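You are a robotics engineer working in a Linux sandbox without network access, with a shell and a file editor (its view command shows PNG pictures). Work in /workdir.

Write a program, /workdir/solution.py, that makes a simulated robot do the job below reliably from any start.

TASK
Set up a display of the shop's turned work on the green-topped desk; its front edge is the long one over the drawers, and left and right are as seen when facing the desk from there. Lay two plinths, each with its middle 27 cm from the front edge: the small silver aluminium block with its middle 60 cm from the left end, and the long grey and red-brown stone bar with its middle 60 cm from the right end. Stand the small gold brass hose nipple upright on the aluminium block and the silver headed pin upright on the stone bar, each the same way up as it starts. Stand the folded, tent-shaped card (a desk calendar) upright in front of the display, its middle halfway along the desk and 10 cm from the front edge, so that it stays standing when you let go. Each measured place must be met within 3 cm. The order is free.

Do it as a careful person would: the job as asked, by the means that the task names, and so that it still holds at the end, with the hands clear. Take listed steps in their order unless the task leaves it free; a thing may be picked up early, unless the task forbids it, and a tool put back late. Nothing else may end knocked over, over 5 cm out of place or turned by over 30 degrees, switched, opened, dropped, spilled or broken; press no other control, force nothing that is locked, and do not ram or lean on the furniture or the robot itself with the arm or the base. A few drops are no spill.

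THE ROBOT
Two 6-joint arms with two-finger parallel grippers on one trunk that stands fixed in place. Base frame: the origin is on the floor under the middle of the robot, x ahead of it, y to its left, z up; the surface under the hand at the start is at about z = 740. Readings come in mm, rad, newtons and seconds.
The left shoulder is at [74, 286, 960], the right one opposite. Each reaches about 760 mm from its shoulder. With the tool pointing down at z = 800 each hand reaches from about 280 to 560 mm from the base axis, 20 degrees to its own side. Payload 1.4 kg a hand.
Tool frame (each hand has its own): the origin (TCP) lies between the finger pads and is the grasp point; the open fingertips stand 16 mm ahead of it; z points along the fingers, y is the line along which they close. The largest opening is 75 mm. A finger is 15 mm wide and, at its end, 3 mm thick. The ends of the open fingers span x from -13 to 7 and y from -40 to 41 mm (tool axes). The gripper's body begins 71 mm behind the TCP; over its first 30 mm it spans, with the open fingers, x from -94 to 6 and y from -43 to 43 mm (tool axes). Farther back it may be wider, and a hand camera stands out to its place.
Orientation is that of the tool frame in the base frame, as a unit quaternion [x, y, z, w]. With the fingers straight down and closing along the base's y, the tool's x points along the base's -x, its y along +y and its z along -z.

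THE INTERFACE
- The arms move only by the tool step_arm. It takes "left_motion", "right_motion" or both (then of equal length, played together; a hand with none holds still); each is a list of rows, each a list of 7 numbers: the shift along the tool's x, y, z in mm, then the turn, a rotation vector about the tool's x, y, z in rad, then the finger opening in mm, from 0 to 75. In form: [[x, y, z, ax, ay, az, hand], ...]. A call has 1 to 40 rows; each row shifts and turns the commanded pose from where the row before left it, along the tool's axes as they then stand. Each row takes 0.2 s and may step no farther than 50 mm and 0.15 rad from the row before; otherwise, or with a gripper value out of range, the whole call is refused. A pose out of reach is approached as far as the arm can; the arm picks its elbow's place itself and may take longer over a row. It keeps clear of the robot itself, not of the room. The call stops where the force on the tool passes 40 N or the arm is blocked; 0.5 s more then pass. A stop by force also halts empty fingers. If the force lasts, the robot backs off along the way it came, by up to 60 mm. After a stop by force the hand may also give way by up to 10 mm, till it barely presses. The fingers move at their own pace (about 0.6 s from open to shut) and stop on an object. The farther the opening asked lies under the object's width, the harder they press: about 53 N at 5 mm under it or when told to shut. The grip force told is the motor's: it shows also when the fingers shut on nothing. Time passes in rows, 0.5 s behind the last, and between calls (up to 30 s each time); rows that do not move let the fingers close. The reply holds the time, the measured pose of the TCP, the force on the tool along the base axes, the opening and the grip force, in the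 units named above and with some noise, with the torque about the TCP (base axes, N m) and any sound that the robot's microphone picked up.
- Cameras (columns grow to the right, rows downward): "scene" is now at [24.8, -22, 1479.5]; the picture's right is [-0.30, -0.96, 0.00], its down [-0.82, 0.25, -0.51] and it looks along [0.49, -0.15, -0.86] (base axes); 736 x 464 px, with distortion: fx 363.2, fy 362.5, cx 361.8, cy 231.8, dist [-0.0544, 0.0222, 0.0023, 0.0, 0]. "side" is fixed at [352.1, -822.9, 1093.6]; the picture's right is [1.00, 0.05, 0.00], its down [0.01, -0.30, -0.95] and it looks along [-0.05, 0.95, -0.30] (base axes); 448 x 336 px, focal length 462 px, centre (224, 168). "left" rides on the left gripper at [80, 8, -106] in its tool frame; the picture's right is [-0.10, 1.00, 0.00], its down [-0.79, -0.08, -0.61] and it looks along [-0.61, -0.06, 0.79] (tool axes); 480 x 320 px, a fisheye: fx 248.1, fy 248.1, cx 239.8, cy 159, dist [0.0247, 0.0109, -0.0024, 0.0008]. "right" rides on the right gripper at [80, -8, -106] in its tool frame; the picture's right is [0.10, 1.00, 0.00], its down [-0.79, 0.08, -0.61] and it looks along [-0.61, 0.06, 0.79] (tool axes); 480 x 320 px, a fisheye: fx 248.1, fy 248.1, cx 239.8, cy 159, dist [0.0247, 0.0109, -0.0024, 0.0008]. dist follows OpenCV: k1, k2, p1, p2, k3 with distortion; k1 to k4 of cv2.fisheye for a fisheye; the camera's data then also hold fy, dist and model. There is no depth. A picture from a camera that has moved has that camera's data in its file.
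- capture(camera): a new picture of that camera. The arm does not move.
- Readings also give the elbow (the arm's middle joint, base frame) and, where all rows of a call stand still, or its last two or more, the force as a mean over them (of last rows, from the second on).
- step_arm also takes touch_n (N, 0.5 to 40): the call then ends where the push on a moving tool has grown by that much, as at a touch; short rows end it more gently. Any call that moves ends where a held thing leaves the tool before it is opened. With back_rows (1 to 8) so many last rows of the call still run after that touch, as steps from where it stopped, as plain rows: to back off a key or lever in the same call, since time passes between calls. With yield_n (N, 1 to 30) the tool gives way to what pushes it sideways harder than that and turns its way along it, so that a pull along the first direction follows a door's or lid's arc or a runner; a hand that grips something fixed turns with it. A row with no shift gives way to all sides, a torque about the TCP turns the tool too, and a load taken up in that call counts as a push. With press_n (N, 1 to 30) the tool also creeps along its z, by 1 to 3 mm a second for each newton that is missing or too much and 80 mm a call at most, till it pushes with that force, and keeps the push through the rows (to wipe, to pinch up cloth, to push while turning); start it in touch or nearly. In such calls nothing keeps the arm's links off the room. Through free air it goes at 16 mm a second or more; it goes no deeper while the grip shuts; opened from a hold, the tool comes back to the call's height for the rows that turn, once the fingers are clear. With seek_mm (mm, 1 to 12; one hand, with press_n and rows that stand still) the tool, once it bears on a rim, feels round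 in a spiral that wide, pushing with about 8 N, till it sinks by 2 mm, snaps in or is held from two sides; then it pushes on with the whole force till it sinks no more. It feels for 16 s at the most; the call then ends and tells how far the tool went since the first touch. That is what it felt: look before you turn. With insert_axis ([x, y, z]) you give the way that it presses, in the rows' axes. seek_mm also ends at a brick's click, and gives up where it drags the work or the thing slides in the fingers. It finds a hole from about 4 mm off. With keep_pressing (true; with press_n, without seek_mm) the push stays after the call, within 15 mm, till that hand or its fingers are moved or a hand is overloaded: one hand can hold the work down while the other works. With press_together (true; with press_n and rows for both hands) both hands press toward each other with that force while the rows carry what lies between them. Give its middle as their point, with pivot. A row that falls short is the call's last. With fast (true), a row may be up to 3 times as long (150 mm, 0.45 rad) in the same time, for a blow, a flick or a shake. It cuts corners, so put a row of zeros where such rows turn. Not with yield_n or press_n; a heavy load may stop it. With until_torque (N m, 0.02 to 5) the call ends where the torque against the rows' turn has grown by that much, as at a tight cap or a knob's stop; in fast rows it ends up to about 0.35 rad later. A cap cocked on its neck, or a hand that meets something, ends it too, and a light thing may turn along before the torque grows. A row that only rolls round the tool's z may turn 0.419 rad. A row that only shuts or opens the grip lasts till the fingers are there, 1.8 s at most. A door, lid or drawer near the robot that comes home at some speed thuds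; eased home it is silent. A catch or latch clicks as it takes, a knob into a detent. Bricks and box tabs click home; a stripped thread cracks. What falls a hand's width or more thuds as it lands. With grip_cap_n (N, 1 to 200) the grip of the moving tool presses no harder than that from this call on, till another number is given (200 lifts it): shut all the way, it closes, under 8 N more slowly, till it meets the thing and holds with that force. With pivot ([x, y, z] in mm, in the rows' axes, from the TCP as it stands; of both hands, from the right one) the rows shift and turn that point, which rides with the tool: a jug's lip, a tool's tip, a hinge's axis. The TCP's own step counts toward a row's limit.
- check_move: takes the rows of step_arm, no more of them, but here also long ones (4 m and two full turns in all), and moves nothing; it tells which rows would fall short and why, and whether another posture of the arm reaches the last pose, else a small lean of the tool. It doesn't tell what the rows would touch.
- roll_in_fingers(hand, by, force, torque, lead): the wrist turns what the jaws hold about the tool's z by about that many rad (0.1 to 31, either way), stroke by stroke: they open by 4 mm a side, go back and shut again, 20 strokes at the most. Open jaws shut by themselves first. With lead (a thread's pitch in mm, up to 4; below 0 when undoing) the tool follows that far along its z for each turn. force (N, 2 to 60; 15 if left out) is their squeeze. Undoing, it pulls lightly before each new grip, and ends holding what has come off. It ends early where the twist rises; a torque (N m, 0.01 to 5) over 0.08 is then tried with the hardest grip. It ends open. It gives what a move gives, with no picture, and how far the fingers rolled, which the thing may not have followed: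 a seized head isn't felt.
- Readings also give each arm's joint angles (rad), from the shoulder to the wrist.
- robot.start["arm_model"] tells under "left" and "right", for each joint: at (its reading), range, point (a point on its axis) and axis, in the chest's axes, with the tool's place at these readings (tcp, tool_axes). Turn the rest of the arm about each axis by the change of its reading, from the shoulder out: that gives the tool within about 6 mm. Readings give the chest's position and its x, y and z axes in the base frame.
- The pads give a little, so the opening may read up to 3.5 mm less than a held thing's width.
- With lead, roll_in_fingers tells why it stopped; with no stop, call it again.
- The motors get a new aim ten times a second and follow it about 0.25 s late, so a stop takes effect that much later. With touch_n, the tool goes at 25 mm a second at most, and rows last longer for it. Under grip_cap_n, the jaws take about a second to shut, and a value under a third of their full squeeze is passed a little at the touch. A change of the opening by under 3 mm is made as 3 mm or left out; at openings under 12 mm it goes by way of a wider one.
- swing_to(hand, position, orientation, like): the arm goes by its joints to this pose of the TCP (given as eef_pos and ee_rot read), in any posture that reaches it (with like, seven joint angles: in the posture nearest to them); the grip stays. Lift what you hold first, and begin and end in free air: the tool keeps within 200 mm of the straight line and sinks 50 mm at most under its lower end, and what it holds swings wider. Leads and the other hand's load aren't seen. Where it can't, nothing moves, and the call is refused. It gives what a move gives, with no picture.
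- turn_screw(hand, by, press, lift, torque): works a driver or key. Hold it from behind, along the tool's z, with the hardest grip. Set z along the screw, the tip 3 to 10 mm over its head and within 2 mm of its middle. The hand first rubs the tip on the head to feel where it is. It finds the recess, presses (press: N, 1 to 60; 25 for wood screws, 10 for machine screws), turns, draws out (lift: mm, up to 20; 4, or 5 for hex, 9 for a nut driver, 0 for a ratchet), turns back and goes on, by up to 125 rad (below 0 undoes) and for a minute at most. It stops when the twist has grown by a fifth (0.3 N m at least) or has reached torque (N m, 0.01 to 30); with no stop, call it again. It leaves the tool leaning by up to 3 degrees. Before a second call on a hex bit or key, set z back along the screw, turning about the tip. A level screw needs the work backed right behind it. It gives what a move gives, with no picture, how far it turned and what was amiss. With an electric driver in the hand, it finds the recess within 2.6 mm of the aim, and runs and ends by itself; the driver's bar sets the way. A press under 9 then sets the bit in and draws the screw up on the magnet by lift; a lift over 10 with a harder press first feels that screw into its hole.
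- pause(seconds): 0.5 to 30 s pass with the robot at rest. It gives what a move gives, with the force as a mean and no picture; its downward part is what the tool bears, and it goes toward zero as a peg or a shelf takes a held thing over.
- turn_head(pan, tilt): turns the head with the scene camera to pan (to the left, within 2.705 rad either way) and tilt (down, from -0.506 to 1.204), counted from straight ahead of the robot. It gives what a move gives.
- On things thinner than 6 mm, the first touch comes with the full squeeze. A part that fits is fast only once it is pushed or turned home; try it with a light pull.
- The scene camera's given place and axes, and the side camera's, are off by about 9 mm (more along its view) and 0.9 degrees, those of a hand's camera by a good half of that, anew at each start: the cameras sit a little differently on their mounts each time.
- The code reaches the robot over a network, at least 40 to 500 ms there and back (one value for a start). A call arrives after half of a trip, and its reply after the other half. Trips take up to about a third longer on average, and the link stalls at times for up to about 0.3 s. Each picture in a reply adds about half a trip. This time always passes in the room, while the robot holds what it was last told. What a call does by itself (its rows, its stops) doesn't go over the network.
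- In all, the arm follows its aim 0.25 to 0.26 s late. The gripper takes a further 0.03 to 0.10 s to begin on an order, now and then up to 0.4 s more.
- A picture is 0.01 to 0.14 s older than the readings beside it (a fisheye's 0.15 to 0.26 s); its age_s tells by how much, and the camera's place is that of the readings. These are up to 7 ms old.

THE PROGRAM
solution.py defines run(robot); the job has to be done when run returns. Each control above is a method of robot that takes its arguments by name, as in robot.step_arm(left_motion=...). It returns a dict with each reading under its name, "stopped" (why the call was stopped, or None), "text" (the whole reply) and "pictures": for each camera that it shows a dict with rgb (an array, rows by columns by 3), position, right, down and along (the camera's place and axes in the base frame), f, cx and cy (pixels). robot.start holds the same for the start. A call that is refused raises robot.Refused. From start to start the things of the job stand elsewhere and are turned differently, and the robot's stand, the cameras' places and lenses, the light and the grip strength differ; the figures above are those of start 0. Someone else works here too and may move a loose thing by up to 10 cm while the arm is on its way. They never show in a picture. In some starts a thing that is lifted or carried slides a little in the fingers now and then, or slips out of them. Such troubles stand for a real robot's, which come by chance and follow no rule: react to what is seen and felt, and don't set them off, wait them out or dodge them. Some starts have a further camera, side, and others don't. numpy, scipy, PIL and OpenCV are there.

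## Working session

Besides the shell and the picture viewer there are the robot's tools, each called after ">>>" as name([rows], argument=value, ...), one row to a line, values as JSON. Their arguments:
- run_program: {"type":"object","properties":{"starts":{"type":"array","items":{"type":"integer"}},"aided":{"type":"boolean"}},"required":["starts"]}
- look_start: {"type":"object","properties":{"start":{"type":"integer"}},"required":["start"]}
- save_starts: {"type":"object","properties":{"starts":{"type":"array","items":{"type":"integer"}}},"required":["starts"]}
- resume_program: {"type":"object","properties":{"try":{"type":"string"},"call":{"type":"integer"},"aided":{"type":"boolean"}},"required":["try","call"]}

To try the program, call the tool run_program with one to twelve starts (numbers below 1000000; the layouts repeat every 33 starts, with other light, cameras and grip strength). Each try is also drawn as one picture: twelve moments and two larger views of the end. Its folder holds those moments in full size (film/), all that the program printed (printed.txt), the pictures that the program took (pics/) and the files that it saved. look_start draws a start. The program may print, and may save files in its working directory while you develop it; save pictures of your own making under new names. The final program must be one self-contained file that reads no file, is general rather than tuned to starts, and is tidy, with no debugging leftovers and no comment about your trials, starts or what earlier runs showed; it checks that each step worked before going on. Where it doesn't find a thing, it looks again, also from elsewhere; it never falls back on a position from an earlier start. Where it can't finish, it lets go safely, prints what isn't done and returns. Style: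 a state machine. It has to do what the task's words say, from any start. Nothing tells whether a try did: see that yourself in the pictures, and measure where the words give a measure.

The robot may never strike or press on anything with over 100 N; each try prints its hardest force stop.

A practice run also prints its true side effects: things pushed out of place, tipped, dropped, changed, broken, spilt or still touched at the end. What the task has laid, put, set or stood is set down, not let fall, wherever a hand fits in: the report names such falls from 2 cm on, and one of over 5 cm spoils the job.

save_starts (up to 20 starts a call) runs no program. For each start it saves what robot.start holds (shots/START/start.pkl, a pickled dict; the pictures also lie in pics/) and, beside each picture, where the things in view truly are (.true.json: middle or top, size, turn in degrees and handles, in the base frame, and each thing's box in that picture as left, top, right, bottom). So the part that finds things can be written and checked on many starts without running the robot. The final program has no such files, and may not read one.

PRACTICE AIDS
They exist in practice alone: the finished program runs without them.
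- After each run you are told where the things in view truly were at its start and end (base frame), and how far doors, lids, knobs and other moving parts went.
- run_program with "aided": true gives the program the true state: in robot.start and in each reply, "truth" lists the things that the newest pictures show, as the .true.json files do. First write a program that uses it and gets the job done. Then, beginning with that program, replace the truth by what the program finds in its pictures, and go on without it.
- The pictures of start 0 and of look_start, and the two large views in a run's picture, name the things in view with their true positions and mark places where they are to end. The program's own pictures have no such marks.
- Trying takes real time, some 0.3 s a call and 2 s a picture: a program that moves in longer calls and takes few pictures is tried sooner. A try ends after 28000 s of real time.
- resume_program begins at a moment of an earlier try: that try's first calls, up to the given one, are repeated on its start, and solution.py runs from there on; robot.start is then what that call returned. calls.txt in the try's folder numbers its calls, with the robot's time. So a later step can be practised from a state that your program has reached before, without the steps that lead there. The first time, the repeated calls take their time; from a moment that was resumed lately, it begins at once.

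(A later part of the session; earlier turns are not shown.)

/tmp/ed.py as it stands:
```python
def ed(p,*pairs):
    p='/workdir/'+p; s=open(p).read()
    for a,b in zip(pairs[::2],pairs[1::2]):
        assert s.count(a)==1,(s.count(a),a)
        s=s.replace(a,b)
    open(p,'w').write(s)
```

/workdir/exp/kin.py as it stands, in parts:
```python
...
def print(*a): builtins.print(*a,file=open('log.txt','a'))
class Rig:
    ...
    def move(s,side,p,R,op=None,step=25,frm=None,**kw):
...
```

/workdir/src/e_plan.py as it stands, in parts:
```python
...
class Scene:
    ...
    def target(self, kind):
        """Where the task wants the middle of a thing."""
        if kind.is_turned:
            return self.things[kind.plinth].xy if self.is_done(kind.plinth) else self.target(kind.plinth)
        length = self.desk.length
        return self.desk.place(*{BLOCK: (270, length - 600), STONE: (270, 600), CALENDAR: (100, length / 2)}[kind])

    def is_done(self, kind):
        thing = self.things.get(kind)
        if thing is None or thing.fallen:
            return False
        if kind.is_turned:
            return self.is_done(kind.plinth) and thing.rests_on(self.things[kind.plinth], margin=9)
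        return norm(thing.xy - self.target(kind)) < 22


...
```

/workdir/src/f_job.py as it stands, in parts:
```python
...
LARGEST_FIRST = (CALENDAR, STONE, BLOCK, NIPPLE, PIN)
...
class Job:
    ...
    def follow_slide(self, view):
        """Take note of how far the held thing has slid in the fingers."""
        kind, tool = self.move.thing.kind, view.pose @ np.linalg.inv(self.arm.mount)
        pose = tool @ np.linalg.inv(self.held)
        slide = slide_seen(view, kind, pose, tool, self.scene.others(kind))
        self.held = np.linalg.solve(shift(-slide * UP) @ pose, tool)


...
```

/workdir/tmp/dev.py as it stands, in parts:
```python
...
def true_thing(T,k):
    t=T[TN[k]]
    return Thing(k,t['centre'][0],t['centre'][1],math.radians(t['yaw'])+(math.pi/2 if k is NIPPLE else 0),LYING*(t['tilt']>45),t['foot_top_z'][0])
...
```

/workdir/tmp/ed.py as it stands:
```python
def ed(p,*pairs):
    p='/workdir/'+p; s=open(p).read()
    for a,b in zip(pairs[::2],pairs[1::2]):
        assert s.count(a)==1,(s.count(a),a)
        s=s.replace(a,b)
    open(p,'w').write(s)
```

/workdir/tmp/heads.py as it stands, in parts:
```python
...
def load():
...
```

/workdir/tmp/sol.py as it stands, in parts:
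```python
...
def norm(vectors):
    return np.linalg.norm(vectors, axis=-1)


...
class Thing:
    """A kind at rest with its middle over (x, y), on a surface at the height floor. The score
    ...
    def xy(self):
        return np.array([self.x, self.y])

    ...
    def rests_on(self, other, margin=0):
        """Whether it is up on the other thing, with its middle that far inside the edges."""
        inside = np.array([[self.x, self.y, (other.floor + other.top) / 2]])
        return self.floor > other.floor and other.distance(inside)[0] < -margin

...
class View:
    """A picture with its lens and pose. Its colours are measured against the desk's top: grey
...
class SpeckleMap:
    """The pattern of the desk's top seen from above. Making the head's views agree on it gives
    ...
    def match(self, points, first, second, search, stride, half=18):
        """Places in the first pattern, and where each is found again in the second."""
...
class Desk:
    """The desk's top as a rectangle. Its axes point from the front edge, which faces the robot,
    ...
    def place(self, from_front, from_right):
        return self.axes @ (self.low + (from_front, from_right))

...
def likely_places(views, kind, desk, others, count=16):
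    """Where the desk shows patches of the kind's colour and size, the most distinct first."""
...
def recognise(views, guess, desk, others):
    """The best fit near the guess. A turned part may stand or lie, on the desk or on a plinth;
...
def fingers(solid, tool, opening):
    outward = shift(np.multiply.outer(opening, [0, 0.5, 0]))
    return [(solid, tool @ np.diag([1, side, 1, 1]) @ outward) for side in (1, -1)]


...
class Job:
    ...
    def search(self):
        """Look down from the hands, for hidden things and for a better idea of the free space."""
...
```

>>> run_program(starts=[60,62,63,65,39,41,48,57], aided=true)

```text
start 60: the program ran to its end; ended at 259 s after 164 calls; force stops 0; side effects: none; picture: runs/014_start60/film.png
truly, at the start (base frame, mm): aluminium block middle [383.0, 135.0, 750.0], turned -95.0 degrees; order desk top top [530.0, 0.0, 740.0], turned -90.0 degrees; oil stone middle [408.0, -132.0, 754.0], turned 90.0 degrees; hose nipple middle [536.0, 91.0, 755.0], turned 131.0 degrees; headed pin middle [449.0, -368.0, 760.0], turned 2.0 degrees; desk calendar middle [388.0, 297.0, 805.0], turned 90.0 degrees; order desk second drawer middle [381.0, -225.0, 623.0], slid to 0.0 (shut 0.0, open 335.0); pencil middle [703.0, -144.0, 829.0], turned -29.0 degrees; pen middle [706.0, -175.0, 815.0], turned 29.0 degrees; mug middle [433.0, -500.0, 787.0], turned -50.0 degrees; pen middle [729.0, -188.0, 815.0], turned 91.0 degrees; marker pen middle [733.0, -143.0, 811.0], turned 17.0 degrees; pen pot middle [731.0, -160.0, 789.0], turned -90.0 degrees; pen middle [755.0, -146.0, 815.0], turned -152.0 degrees; pencil middle [758.0, -175.0, 829.0], turned 150.0 degrees; order desk first drawer middle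 [381.0, 225.0, 623.0], slid to 0.0 (shut 0.0, open 335.0)
truly, at the end (base frame, mm): aluminium block middle [478.0, 96.0, 750.0], turned -90.0 degrees; order desk top top [530.0, 0.0, 740.0], turned -90.0 degrees; oil stone middle [474.0, -97.0, 754.0], turned 90.0 degrees; hose nipple middle [477.0, 95.0, 775.0], turned 131.0 degrees; headed pin middle [468.0, -98.0, 788.0], turned 13.0 degrees; desk calendar middle [302.0, 1.0, 805.0], turned 91.0 degrees; hole punch lever middle [350.0, 498.0, 798.0], turned to -0.0 degrees (shut 0.0, open 16.0); hole punch middle [360.0, 500.0, 759.0], turned -78.0 degrees; mug middle [433.0, -500.0, 787.0], turned -50.0 degrees
truly, parts that move: order desk second drawer slides from 0 (shut) to 335 (open) mm: 0 at the start, 0 to 0 on the way, 0 at the end; order desk first drawer slides from 0 (shut) to 335 (open) mm: 0 at the start, 0 to 0 on the way, 0 at the end; hole punch lever turns from 0 (shut) to 16 (open) degrees: -0 at the start, -0 to -0 on the way, -0 at the end; desk phone zero key slides from 0 (shut) to 2 (open) mm: -0 at the start, -0 to -0 on the way, -0 at the end; desk phone nine key slides from 0 (shut) to 2 (open) mm: -0 at the start, -0 to -0 on the way, -0 at the end
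The display is set up.

start 62: the program ran to its end; ended at 326 s after 194 calls; force stops 0; side effects: none; picture: runs/014_start62/film.png
truly, at the start (base frame, mm): aluminium block middle [306.0, 54.0, 750.0], turned 137.0 degrees; order desk top top [580.0, 50.0, 740.0], turned -90.0 degrees; oil stone middle [291.0, -180.0, 754.0], turned 90.0 degrees; hose nipple middle [463.0, 124.0, 755.0], turned 179.0 degrees; headed pin middle [351.0, -214.0, 760.0], turned 129.0 degrees; desk calendar middle [286.0, 166.0, 805.0], turned 90.0 degrees; mug middle [364.0, -450.0, 787.0], turned -50.0 degrees; order desk second drawer middle [431.0, -175.0, 623.0], slid to 0.0 (shut 0.0, open 335.0); order desk first drawer middle [431.0, 275.0, 623.0], slid to 0.0 (shut 0.0, open 335.0); pencil middle [753.0, -94.0, 829.0], turned -29.0 degrees; pen middle [756.0, -125.0, 815.0], turned 29.0 degrees; pen middle [779.0, -138.0, 815.0], turned 91.0 degrees; handset middle [727.0, -366.0, 806.0], turned -103.0 degrees; marker pen middle [783.0, -93.0, 811.0], turned 17.0 degrees
truly, at the end (base frame, mm): aluminium block middle [528.0, 153.0, 750.0], turned 44.0 degrees; order desk top top [580.0, 50.0, 740.0], turned -90.0 degrees; oil stone middle [526.0, -50.0, 754.0], turned 90.0 degrees; hose nipple middle [528.0, 152.0, 775.0], turned -161.0 degrees; headed pin middle [524.0, -50.0, 788.0], turned 115.0 degrees; desk calendar middle [354.0, 46.0, 805.0], turned 89.0 degrees; mug middle [364.0, -450.0, 787.0], turned -50.0 degrees; hole punch lever middle [400.0, 548.0, 798.0], turned to -0.0 degrees (shut 0.0, open 16.0); hole punch middle [410.0, 550.0, 759.0], turned -78.0 degrees
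truly, parts that move: order desk second drawer slides from 0 (shut) to 335 (open) mm: 0 at the start, 0 to 0 on the way, 0 at the end; order desk first drawer slides from 0 (shut) to 335 (open) mm: 0 at the start, 0 to 0 on the way, 0 at the end; hole punch lever turns from 0 (shut) to 16 (open) degrees: -0 at the start, -0 to -0 on the way, -0 at the end; desk phone zero key slides from 0 (shut) to 2 (open) mm: -0 at the start, -0 to -0 on the way, -0 at the end; desk phone nine key slides from 0 (shut) to 2 (open) mm: -0 at the start, -0 to -0 on the way, -0 at the end
The display is set up.

start 63: the program ran to its end; ended at 390 s after 223 calls; force stops 0; side effects: none; picture: runs/014_start63/film.png
truly, at the start (base frame, mm): aluminium block middle [276.0, -119.0, 750.0], turned 167.0 degrees; order desk top top [530.0, 50.0, 740.0], turned -90.0 degrees; oil stone middle [253.0, -314.0, 754.0], turned 90.0 degrees; hose nipple middle [371.0, -127.0, 755.0], turned 67.0 degrees; headed pin middle [481.0, -299.0, 760.0], turned 10.0 degrees; desk calendar middle [329.0, 258.0, 805.0], turned 90.0 degrees; mug middle [360.0, -591.0, 787.0], turned -50.0 degrees; order desk second drawer middle [381.0, -175.0, 623.0], slid to 0.0 (shut 0.0, open 335.0); desk phone zero key middle [621.0, -456.0, 778.0], slid to -0.0 (shut 0.0, open 2.0); handset middle [677.0, -366.0, 806.0], turned -103.0 degrees; desk phone nine key middle [636.0, -479.0, 784.0], slid to -0.0 (shut 0.0, open 2.0); pen middle [706.0, -125.0, 815.0], turned 29.0 degrees; desk phone middle [670.0, -430.0, 783.0], turned -102.0 degrees; order desk first drawer middle [381.0, 275.0, 623.0], slid to 0.0 (shut 0.0, open 335.0); pencil middle [703.0, -94.0, 829.0], turned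 -29.0 degrees; pen middle [729.0, -138.0, 815.0], turned 91.0 degrees
truly, at the end (base frame, mm): aluminium block middle [471.0, 145.0, 750.0], turned 90.0 degrees; order desk top top [530.0, 50.0, 740.0], turned -90.0 degrees; oil stone middle [474.0, -46.0, 754.0], turned 90.0 degrees; hose nipple middle [469.0, 145.0, 775.0], turned 75.0 degrees; headed pin middle [469.0, -46.0, 788.0], turned 62.0 degrees; desk calendar middle [304.0, 49.0, 805.0], turned 90.0 degrees; hole punch lever middle [350.0, 548.0, 798.0], turned to -0.0 degrees (shut 0.0, open 16.0); mug middle [360.0, -591.0, 787.0], turned -50.0 degrees; hole punch middle [360.0, 550.0, 759.0], turned -78.0 degrees
truly, parts that move: order desk second drawer slides from 0 (shut) to 335 (open) mm: 0 at the start, 0 to 0 on the way, 0 at the end; desk phone zero key slides from 0 (shut) to 2 (open) mm: -0 at the start, -0 to -0 on the way, -0 at the end; desk phone nine key slides from 0 (shut) to 2 (open) mm: -0 at the start, -0 to -0 on the way, -0 at the end; order desk first drawer slides from 0 (shut) to 335 (open) mm: 0 at the start, 0 to 0 on the way, 0 at the end; hole punch lever turns from 0 (shut) to 16 (open) degrees: -0 at the start, -0 to -0 on the way, -0 at the end
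CARRY: the left arm stopped: stopped in row 5 (left hand): the held thing left the tool; the commanded pose is now the measured one
CARRY: the right arm stopped: stopped in row 15 (right hand): the held thing left the tool; the commanded pose is now the measured one
The display is set up.

start 65: the program ran to its end; ended at 270 s after 168 calls; force stops 0; side effects: none; picture: runs/014_start65/film.png
truly, at the start (base frame, mm): aluminium block middle [390.0, -55.0, 750.0], turned -108.0 degrees; order desk top top [630.0, -50.0, 740.0], turned -90.0 degrees; oil stone middle [403.0, -173.0, 754.0], turned 90.0 degrees; hose nipple middle [461.0, -77.0, 755.0], turned -6.0 degrees; headed pin middle [386.0, -357.0, 760.0], turned 65.0 degrees; desk calendar middle [351.0, 166.0, 805.0], turned 90.0 degrees; order desk second drawer middle [481.0, -275.0, 623.0], slid to 0.0 (shut 0.0, open 335.0); order desk first drawer middle [481.0, 175.0, 623.0], slid to 0.0 (shut 0.0, open 335.0)
truly, at the end (base frame, mm): aluminium block middle [570.0, 52.0, 750.0], turned -60.0 degrees; order desk top top [630.0, -50.0, 740.0], turned -90.0 degrees; oil stone middle [574.0, -150.0, 754.0], turned 90.0 degrees; hose nipple middle [572.0, 51.0, 775.0], turned -13.0 degrees; headed pin middle [571.0, -148.0, 788.0], turned 50.0 degrees; desk calendar middle [404.0, -48.0, 805.0], turned 90.0 degrees; hole punch lever middle [450.0, 448.0, 798.0], turned to -0.0 degrees (shut 0.0, open 16.0); mug middle [460.0, -636.0, 787.0], turned -50.0 degrees
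truly, parts that move: order desk second drawer slides from 0 (shut) to 335 (open) mm: 0 at the start, 0 to 0 on the way, 0 at the end; order desk first drawer slides from 0 (shut) to 335 (open) mm: 0 at the start, 0 to 0 on the way, 0 at the end; hole punch lever turns from 0 (shut) to 16 (open) degrees: -0 at the start, -0 to -0 on the way, -0 at the end; desk phone zero key slides from 0 (shut) to 2 (open) mm: -0 at the start, -0 to -0 on the way, -0 at the end; desk phone nine key slides from 0 (shut) to 2 (open) mm: -0 at the start, -0 to -0 on the way, -0 at the end
The display is set up.

start 39: the program ran to its end; ended at 298 s after 176 calls; force stops 0; side effects: none; picture: runs/014_start39/film.png
truly, at the start (base frame, mm): aluminium block middle [427.0, 114.0, 750.0], turned -164.0 degrees; order desk top top [630.0, 50.0, 740.0], turned -90.0 degrees; oil stone middle [428.0, -162.0, 754.0], turned 90.0 degrees; hose nipple middle [501.0, 114.0, 755.0], turned 5.0 degrees; headed pin middle [613.0, -154.0, 760.0], turned -118.0 degrees; desk calendar middle [518.0, 255.0, 805.0], turned 90.0 degrees; hole punch lever middle [450.0, 548.0, 798.0], turned to -0.0 degrees (shut 0.0, open 16.0); hole punch middle [460.0, 550.0, 759.0], turned -78.0 degrees; mug middle [504.0, -450.0, 787.0], turned -50.0 degrees; order desk second drawer middle [481.0, -175.0, 623.0], slid to 0.0 (shut 0.0, open 335.0)
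truly, at the end (base frame, mm): aluminium block middle [574.0, 143.0, 750.0], turned -105.0 degrees; order desk top top [630.0, 50.0, 740.0], turned -90.0 degrees; oil stone middle [570.0, -51.0, 754.0], turned 75.0 degrees; hose nipple middle [572.0, 144.0, 775.0], turned -21.0 degrees; headed pin middle [568.0, -52.0, 788.0], turned -119.0 degrees; desk calendar middle [417.0, 49.0, 805.0], turned 91.0 degrees; hole punch lever middle [450.0, 548.0, 798.0], turned to -0.0 degrees (shut 0.0, open 16.0)
truly, parts that move: hole punch lever turns from 0 (shut) to 16 (open) degrees: -0 at the start, -0 to -0 on the way, -0 at the end; order desk second drawer slides from 0 (shut) to 335 (open) mm: 0 at the start, 0 to 0 on the way, 0 at the end; desk phone zero key slides from 0 (shut) to 2 (open) mm: -0 at the start, -0 to -0 on the way, -0 at the end; order desk first drawer slides from 0 (shut) to 335 (open) mm: 0 at the start, 0 to 0 on the way, 0 at the end
The display is set up.

start 41: the program ran to its end; ended at 385 s after 211 calls; force stops 0; side effects: none; picture: runs/014_start41/film.png
truly, at the start (base frame, mm): aluminium block middle [267.0, 20.0, 750.0], turned 111.0 degrees; order desk top top [530.0, 0.0, 740.0], turned -90.0 degrees; oil stone middle [283.0, -165.0, 754.0], turned 90.0 degrees; hose nipple middle [336.0, -121.0, 755.0], turned 115.0 degrees; headed pin middle [544.0, -324.0, 760.0], turned -48.0 degrees; desk calendar middle [412.0, 256.0, 805.0], turned 90.0 degrees; order desk first drawer middle [381.0, 225.0, 623.0], slid to 0.0 (shut 0.0, open 335.0); ring binder middle [680.0, 264.0, 899.0], turned -90.0 degrees; order desk second drawer middle [381.0, -225.0, 623.0], slid to 0.0 (shut 0.0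, open 335.0); hole punch lever middle [350.0, 498.0, 798.0], turned to -0.0 degrees (shut 0.0, open 16.0); ring binder middle [680.0, 344.0, 899.0], turned -90.0 degrees
truly, at the end (base frame, mm): aluminium block middle [475.0, 98.0, 750.0], turned 90.0 degrees; order desk top top [530.0, 0.0, 740.0], turned -90.0 degrees; oil stone middle [469.0, -101.0, 754.0], turned 90.0 degrees; hose nipple middle [472.0, 100.0, 775.0], turned 105.0 degrees; headed pin middle [467.0, -100.0, 788.0], turned -48.0 degrees; desk calendar middle [300.0, 3.0, 805.0], turned 90.0 degrees; hole punch lever middle [350.0, 498.0, 798.0], turned to -0.0 degrees (shut 0.0, open 16.0); mug middle [360.0, -601.0, 787.0], turned -50.0 degrees; hole punch middle [360.0, 500.0, 759.0], turned -78.0 degrees
truly, parts that move: order desk first drawer slides from 0 (shut) to 335 (open) mm: 0 at the start, 0 to 0 on the way, 0 at the end; order desk second drawer slides from 0 (shut) to 335 (open) mm: 0 at the start, 0 to 0 on the way, 0 at the end; hole punch lever turns from 0 (shut) to 16 (open) degrees: -0 at the start, -0 to -0 on the way, -0 at the end; desk phone zero key slides from 0 (shut) to 2 (open) mm: -0 at the start, -0 to -0 on the way, -0 at the end; desk phone nine key slides from 0 (shut) to 2 (open) mm: -0 at the start, -0 to -0 on the way, -0 at the end
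CARRY: the left arm stopped: stopped in row 6 (left hand): the held thing left the tool; the commanded pose is now the measured one
The display is set up.

start 48: the program ran to its end; ended at 338 s after 172 calls; force stops 0; side effects: none; picture: runs/014_start48/film.png
truly, at the start (base frame, mm): aluminium block middle [412.0, 68.0, 750.0], turned -23.0 degrees; order desk top top [630.0, 0.0, 740.0], turned -90.0 degrees; oil stone middle [415.0, -33.0, 754.0], turned 90.0 degrees; hose nipple middle [499.0, 53.0, 755.0], turned -174.0 degrees; headed pin middle [430.0, -344.0, 760.0], turned 140.0 degrees; desk calendar middle [558.0, 232.0, 805.0], turned 90.0 degrees; order desk first drawer middle [481.0, 225.0, 623.0], slid to 0.0 (shut 0.0, open 335.0); order desk second drawer middle [481.0, -225.0, 623.0], slid to 0.0 (shut 0.0, open 335.0); hole punch lever middle [450.0, 498.0, 798.0], turned to -0.0 degrees (shut 0.0, open 16.0); mug middle [497.0, -500.0, 787.0], turned -50.0 degrees
truly, at the end (base frame, mm): aluminium block middle [571.0, 104.0, 750.0], turned -44.0 degrees; order desk top top [630.0, 0.0, 740.0], turned -90.0 degrees; oil stone middle [572.0, -100.0, 754.0], turned 90.0 degrees; hose nipple middle [571.0, 102.0, 775.0], turned 167.0 degrees; headed pin middle [572.0, -100.0, 788.0], turned 153.0 degrees; desk calendar middle [409.0, -2.0, 805.0], turned 74.0 degrees; hole punch lever middle [450.0, 498.0, 798.0], turned to -0.0 degrees (shut 0.0, open 16.0)
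truly, parts that move: order desk first drawer slides from 0 (shut) to 335 (open) mm: 0 at the start, 0 to 0 on the way, 0 at the end; order desk second drawer slides from 0 (shut) to 335 (open) mm: 0 at the start, 0 to 0 on the way, 0 at the end; hole punch lever turns from 0 (shut) to 16 (open) degrees: -0 at the start, -0 to -0 on the way, -0 at the end; desk phone zero key slides from 0 (shut) to 2 (open) mm: -0 at the start, -0 to -0 on the way, -0 at the end; desk phone nine key slides from 0 (shut) to 2 (open) mm: -0 at the start, -0 to -0 on the way, -0 at the end
The display is set up.

start 57: the program ran to its end; ended at 290 s after 166 calls; force stops 0; side effects: none; picture: runs/014_start57/film.png
truly, at the start (base frame, mm): aluminium block middle [336.0, 177.0, 750.0], turned -157.0 degrees; order desk top top [580.0, 50.0, 740.0], turned -90.0 degrees; oil stone middle [351.0, -71.0, 754.0], turned 90.0 degrees; hose nipple middle [293.0, 103.0, 755.0], turned -85.0 degrees; headed pin middle [342.0, -167.0, 760.0], turned -167.0 degrees; desk calendar middle [383.0, 374.0, 805.0], turned 90.0 degrees; order desk first drawer middle [431.0, 275.0, 623.0], slid to 0.0 (shut 0.0, open 335.0); hole punch lever middle [400.0, 548.0, 798.0], turned to -0.0 degrees (shut 0.0, open 16.0); mug middle [410.0, -411.0, 787.0], turned -50.0 degrees; order desk second drawer middle [431.0, -175.0, 623.0], slid to 0.0 (shut 0.0, open 335.0); hole punch middle [410.0, 550.0, 759.0], turned -78.0 degrees; ring binder middle [730.0, 314.0, 899.0], turned -90.0 degrees; ring binder middle [730.0, 394.0, 899.0], turned -90.0 degrees
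truly, at the end (base frame, mm): aluminium block middle [523.0, 151.0, 750.0], turned -88.0 degrees; order desk top top [580.0, 50.0, 740.0], turned -90.0 degrees; oil stone middle [525.0, -48.0, 754.0], turned 91.0 degrees; hose nipple middle [520.0, 151.0, 775.0], turned -89.0 degrees; headed pin middle [524.0, -46.0, 788.0], turned 179.0 degrees; desk calendar middle [354.0, 49.0, 805.0], turned 90.0 degrees; hole punch lever middle [400.0, 548.0, 798.0], turned to -0.0 degrees (shut 0.0, open 16.0); mug middle [410.0, -411.0, 787.0], turned -50.0 degrees; hole punch middle [410.0, 550.0, 759.0], turned -78.0 degrees
truly, parts that move: order desk first drawer slides from 0 (shut) to 335 (open) mm: 0 at the start, 0 to 0 on the way, 0 at the end; hole punch lever turns from 0 (shut) to 16 (open) degrees: -0 at the start, -0 to -0 on the way, -0 at the end; order desk second drawer slides from 0 (shut) to 335 (open) mm: 0 at the start, 0 to 0 on the way, 0 at the end; desk phone zero key slides from 0 (shut) to 2 (open) mm: -0 at the start, -0 to -0 on the way, -0 at the end
The display is set up.
```

```bash
cd /workdir && cat > tmp/chk.py <<'E'
import sys,re,numpy as np
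for d in sys.argv[1:]:
    st='';mv='';out=[];low={}
    for l in open(d+'/log.txt'):
        m=re.match(r'([A-Z_]+) t=',l)
        if m: st=m[1]; out+=['SEARCH']*(st=='SEARCH')
        if 'MOVE' in l and 'staged' not in l: w=l.split(); mv=w[1]; out.append(f"{mv}({w[-3][4:]},{w[-1][4:]})")
        if 'SETBACK' in l: out.append('!'+('slip' if 'left the tool' in l else l[10:60].strip()))
        if 'NOT LOC' in l: out.append('noloc')
        if 'SLIDE' in l: out.append('slide'+l.split()[1])
        m=re.search(r'drive miss \[(.*)\]',l)
        if m and st not in('SET_DOWN','RECOVER'):
            v=np.array(m[1].split(),float)
            if np.linalg.norm(v[:2])>11 or v[2]>11: out.append(f"<{st[:4]} {v.round()}>")
        if 'STOCK' in l:
            for n,s in re.findall(r'(\w+) \[[^\]]*\] yaw\S+(?: FALLEN)?(?: up)? s([\d.]+)',l): low[n[:3]]=min(low.get(n[:3],9),float(s))
    print(d[5:],' '.join(out),list(low.values()))
E
python tmp/chk.py runs/014*; for s in 63 41; do grep -v "drive miss" runs/014_start$s/log.txt | grep -B4 -A7 SETBACK | grep -E "TRUE|look|TEXT" | cut -c1-130; done
```

```text
014_start39 bar(36,2.9) slide3.0 pin(24,1.6) slide9.0 block(12,6.2) nipple(-15,1.6) calendar(-15,2.2) [0.63, 0.66, 0.79, 0.6, 0.61]
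014_start41 block(0,1.4) bar(12,1.6) nipple(0,1.0) slide7.5 pin(0,1.3) calendar(0,0.9) !slip calendar(12,1.4) [0.61, 0.63, 0.83, 0.59, 0.76]
014_start48 bar(36,2.3) block(-15,3.0) nipple(-15,1.4) pin(24,1.6) calendar(-15,5.4) [0.6, 0.65, 0.77, 0.59, 0.6]
014_start57 block(0,1.7) nipple(0,1.0) bar(24,1.7) <CARR [-10.  -8. -11.]> pin(-15,1.5) calendar(0,0.9) [0.71, 0.68, 0.84, 0.64, 0.61]
014_start60 block(0,1.6) bar(0,1.5) nipple(12,1.0) pin(0,1.3) slide22.5 calendar(0,0.9) [0.67, 0.65, 0.84, 0.61, 0.7]
014_start62 bar(36,2.1) block(46,3.8) noloc noloc slide9.0 nipple(0,1.0) pin(-15,1.5) calendar(0,0.8) [0.67, 0.62, 0.83, 0.62, 0.65]
014_start63 bar(0,1.5) block(0,1.9) nipple(12,1.0) !slip nipple(0,1.0) pin(0,1.3) slide15.0 !slip pin(0,1.3) calendar(0,0.9) [0.64, 0.63, 0.85, 0.59, 0.7]
014_start65 block(24,2.0) bar(-15,1.9) nipple(24,1.2) pin(-15,1.5) calendar(12,0.9) [0.65, 0.66, 0.84, 0.6, 0.71]
    look 32 ok [396. -44. 786.] op 16.3 mount [3.  2.4 0.8] held err(world) [ 1.1 -0.6  3.3]
      TRUE hose nipple [413.0, -24.0, 755.0] yaw 70.0 tilt 0 [740.0, 770.0]
    look 33 ok [410.   8. 858.] op 40.1 mount [3.  2.4 0.8] 
    look 49 ok [ 478. -248.  800.] op 12.7 mount [ 4.1  5.2 -1.2] held err(world) [ 0.  -1.2  5.8]
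      TRUE headed pin [434.0, -136.0, 760.0] yaw 43.0 tilt 0 [740.0, 780.0]
    look 50 ok [ 410. -129.  867.] op 40.1 mount [ 4.1  5.2 -1.1] 
    look 50 ok [411. 257. 874.] op 23.4 mount [ 6.2  5.7 -2.9] held err(world) [-1.3  1.2  0.9]
      TRUE desk calendar [384.0, 195.0, 805.0] yaw 90.0 tilt 0 [740.0, 870.0]
    look 51 ok [384. 196. 945.] op 47.9 mount [ 6.2  5.7 -2.9] 
```

View /workdir/runs/014_start48/film.png

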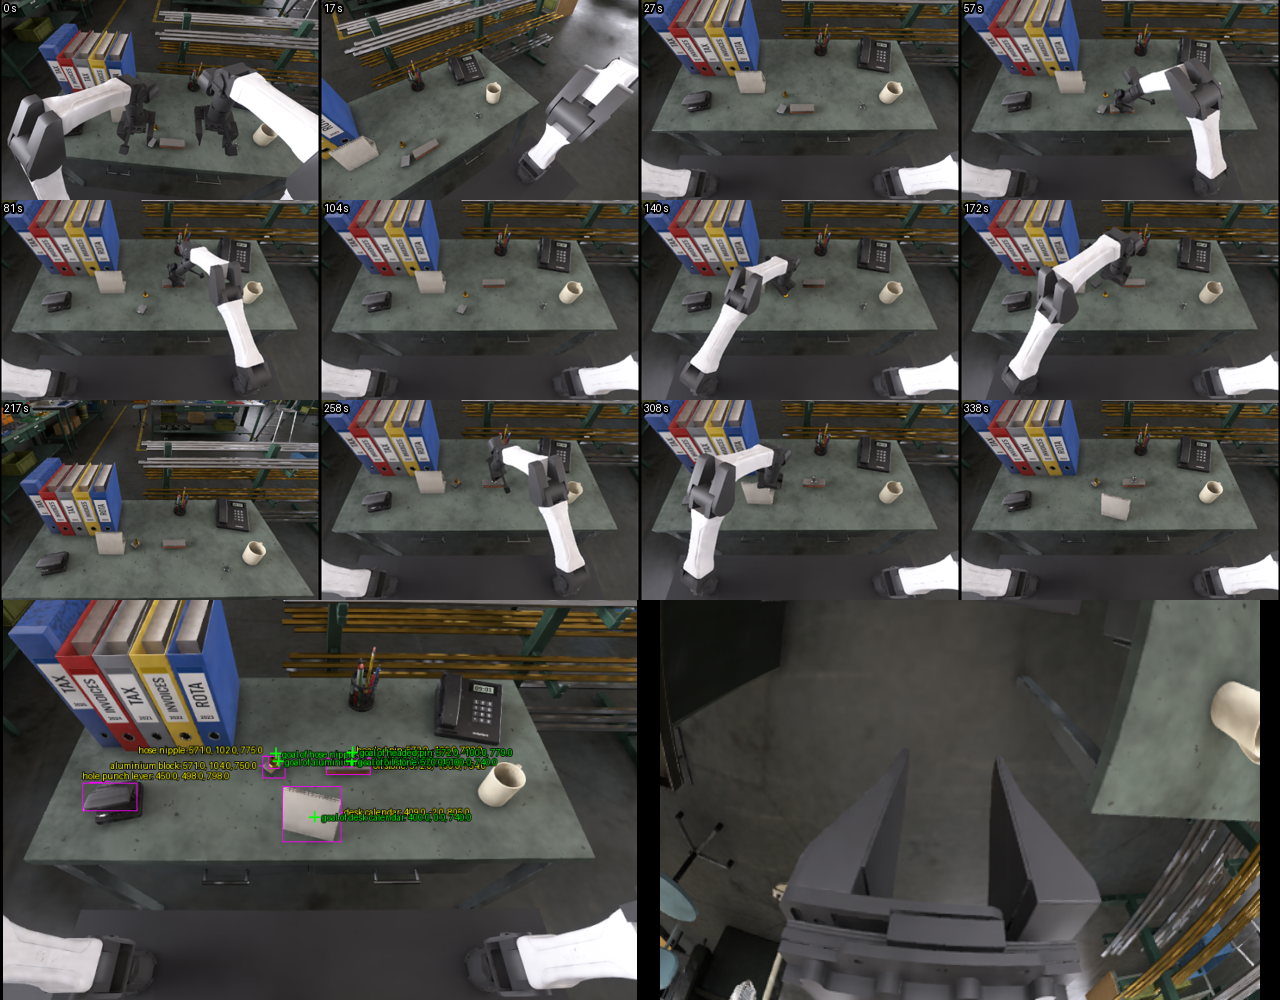

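```bash
cd /workdir/tmp && python - <<'E'
from ed import ed
ed('src/e_plan.py',
'''        return norm(thing.xy - self.target(kind)) < 22
''','''        laden = any(other.rests_on(thing) for other in self.things.values())
        return norm(thing.xy - self.target(kind)) < (24 if laden else 18)
''')
ed('src/f_job.py',
'''        """Take note of how far the held thing has slid in the fingers."""
''','''        """Take note of how far a thing that is held upright has slid in the fingers."""
        if self.move.thing.fallen:
            return
''')
E
cat > f1.py <<'E'
from heads import *
H=load(); M=pickle.load(open('mounts.pkl','rb')); part=int(sys.argv[1]); lo=int(sys.argv[2])
for s,(pics,T) in [x for x in H.items() if x[0]>=lo][part::2]:
    views=[View(p) for p in pics]; m=M[s] if s in M else SpeckleMap(views).mount
    for v in views: v.pose=v.told@m
    desk=Desk(views); vs=views[2:]; oth=[]; out=[]
    c=np.array(T['order desk top'].get('top',T['order desk top'].get('centre')))[:2]
    e=max(abs(desk.place(0,700)[0]-c[0]+325),abs(desk.place(270,0)[1]-c[1]+700),abs(desk.place(270,desk.length)[1]-c[1]-700))
    for k in LARGEST_FIRST:
        t=true_thing(T,k); F=[recognise(vs,Thing(k,*xy),desk,oth) for xy in likely_places(vs,k,desk,oth)]
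        ok=[(f.score,i) for i,f in enumerate(F) if norm(f.xy-t.xy)<7 and not f.fallen] or [(0,-1)]
        bad=max([f for f in F if norm(f.xy-t.xy)>=7 or f.fallen],key=lambda f:f.score)
        out.append(f"{k.name.split()[-1][:3]} {max(ok)[0]:.2f}#{ok[0][1]}/{bad.score:.2f}"+(str(bad.xy.round()) if bad.score>0.4 else '')); oth.append(t)
    print(s,'desk %.1f'%e,' '.join(out),flush=True)
E
python -c "import heads; heads.load()"; (python f1.py 0 0 > s_a.txt 2>&1 &); sleep 3; timeout 550 python f1.py 1 0 > s_b.txt 2>&1; sleep 10; sort -n s_a.txt s_b.txt
```

```text
0 desk 1.2 cal 0.75#1/0.33 bar 0.78#0/0.34 blo 0.70#2/0.31 nip 0.86#0/0.23 pin 0.61#0/0.23
1 desk 1.9 cal 0.55#1/0.27 bar 0.75#0/0.38 blo 0.74#1/0.29 nip 0.84#0/0.11 pin 0.60#0/0.41[344. -10.]
2 desk 1.5 cal 0.75#1/0.30 bar 0.68#0/0.30 blo 0.75#1/0.27 nip 0.85#0/0.12 pin 0.54#0/0.24
3 desk 1.4 cal 0.76#1/0.22 bar 0.69#0/0.31 blo 0.82#2/0.32 nip 0.87#0/0.12 pin 0.58#0/0.25
4 desk 1.4 cal 0.76#0/0.29 bar 0.74#0/0.34 blo 0.80#1/0.27 nip 0.93#0/0.14 pin 0.61#0/0.24
5 desk 1.1 cal 0.76#1/0.32 bar 0.72#0/0.35 blo 0.78#1/0.26 nip 0.89#0/0.30 pin 0.56#0/0.24
6 desk 0.8 cal 0.66#0/0.40 bar 0.70#0/0.40 blo 0.78#1/0.29 nip 0.87#0/0.26 pin 0.55#0/0.36
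8 desk 1.3 cal 0.79#1/0.31 bar 0.74#0/0.32 blo 0.78#3/0.36 nip 0.93#0/0.11 pin 0.66#0/0.25
9 desk 0.8 cal 0.81#0/0.35 bar 0.76#0/0.34 blo 0.79#1/0.32 nip 0.87#0/0.11 pin 0.58#0/0.25
10 desk 1.6 cal 0.73#1/0.29 bar 0.66#0/0.33 blo 0.76#1/0.29 nip 0.88#0/0.11 pin 0.60#0/0.25
11 desk 0.6 cal 0.71#1/0.28 bar 0.72#0/0.34 blo 0.76#1/0.29 nip 0.82#0/0.12 pin 0.61#0/0.27
14 desk 1.3 cal 0.80#1/0.24 bar 0.76#0/0.34 blo 0.84#1/0.30 nip 0.90#0/0.13 pin 0.57#0/0.19
15 desk 0.6 cal 0.63#1/0.30 bar 0.79#0/0.34 blo 0.79#1/0.29 nip 0.91#0/0.19 pin 0.57#0/0.21
16 desk 1.8 cal 0.76#1/0.27 bar 0.75#0/0.31 blo 0.67#1/0.33 nip 0.88#0/0.08 pin 0.53#0/0.30
17 desk 1.0 cal 0.73#1/0.28 bar 0.70#0/0.34 blo 0.76#1/0.23 nip 0.87#0/0.14 pin 0.56#0/0.24
19 desk 1.8 cal 0.76#1/0.27 bar 0.71#0/0.28 blo 0.83#1/0.23 nip 0.93#0/0.00 pin 0.50#0/0.24
23 desk 0.7 cal 0.62#1/0.49[283. 356.] bar 0.73#0/0.30 blo 0.80#2/0.30 nip 0.93#0/0.13 pin 0.55#0/0.30
24 desk 0.6 cal 0.61#0/0.33 bar 0.75#0/0.33 blo 0.86#2/0.35 nip 0.94#0/0.10 pin 0.62#0/0.24
28 desk 1.1 cal 0.66#0/0.30 bar 0.74#0/0.35 blo 0.75#1/0.32 nip 0.86#0/0.16 pin 0.57#0/0.23
31 desk 1.3 cal 0.74#1/0.33 bar 0.74#0/0.30 blo 0.71#1/0.26 nip 0.84#0/0.00 pin 0.53#0/0.23
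45 desk 1.3 cal 0.72#1/0.28 bar 0.80#0/0.34 blo 0.87#1/0.36 nip 0.91#0/0.11 pin 0.61#0/0.26
46 desk 1.6 cal 0.77#1/0.24 bar 0.74#0/0.38 blo 0.75#1/0.34 nip 0.87#0/0.10 pin 0.57#0/0.25
51 desk 1.2 cal 0.67#1/0.28 bar 0.76#0/0.35 blo 0.82#1/0.33 nip 0.97#0/0.09 pin 0.61#0/0.24
53 desk 1.2 cal 0.75#1/0.32 bar 0.83#0/0.27 blo 0.70#1/0.29 nip 0.94#0/0.07 pin 0.59#0/0.24
```

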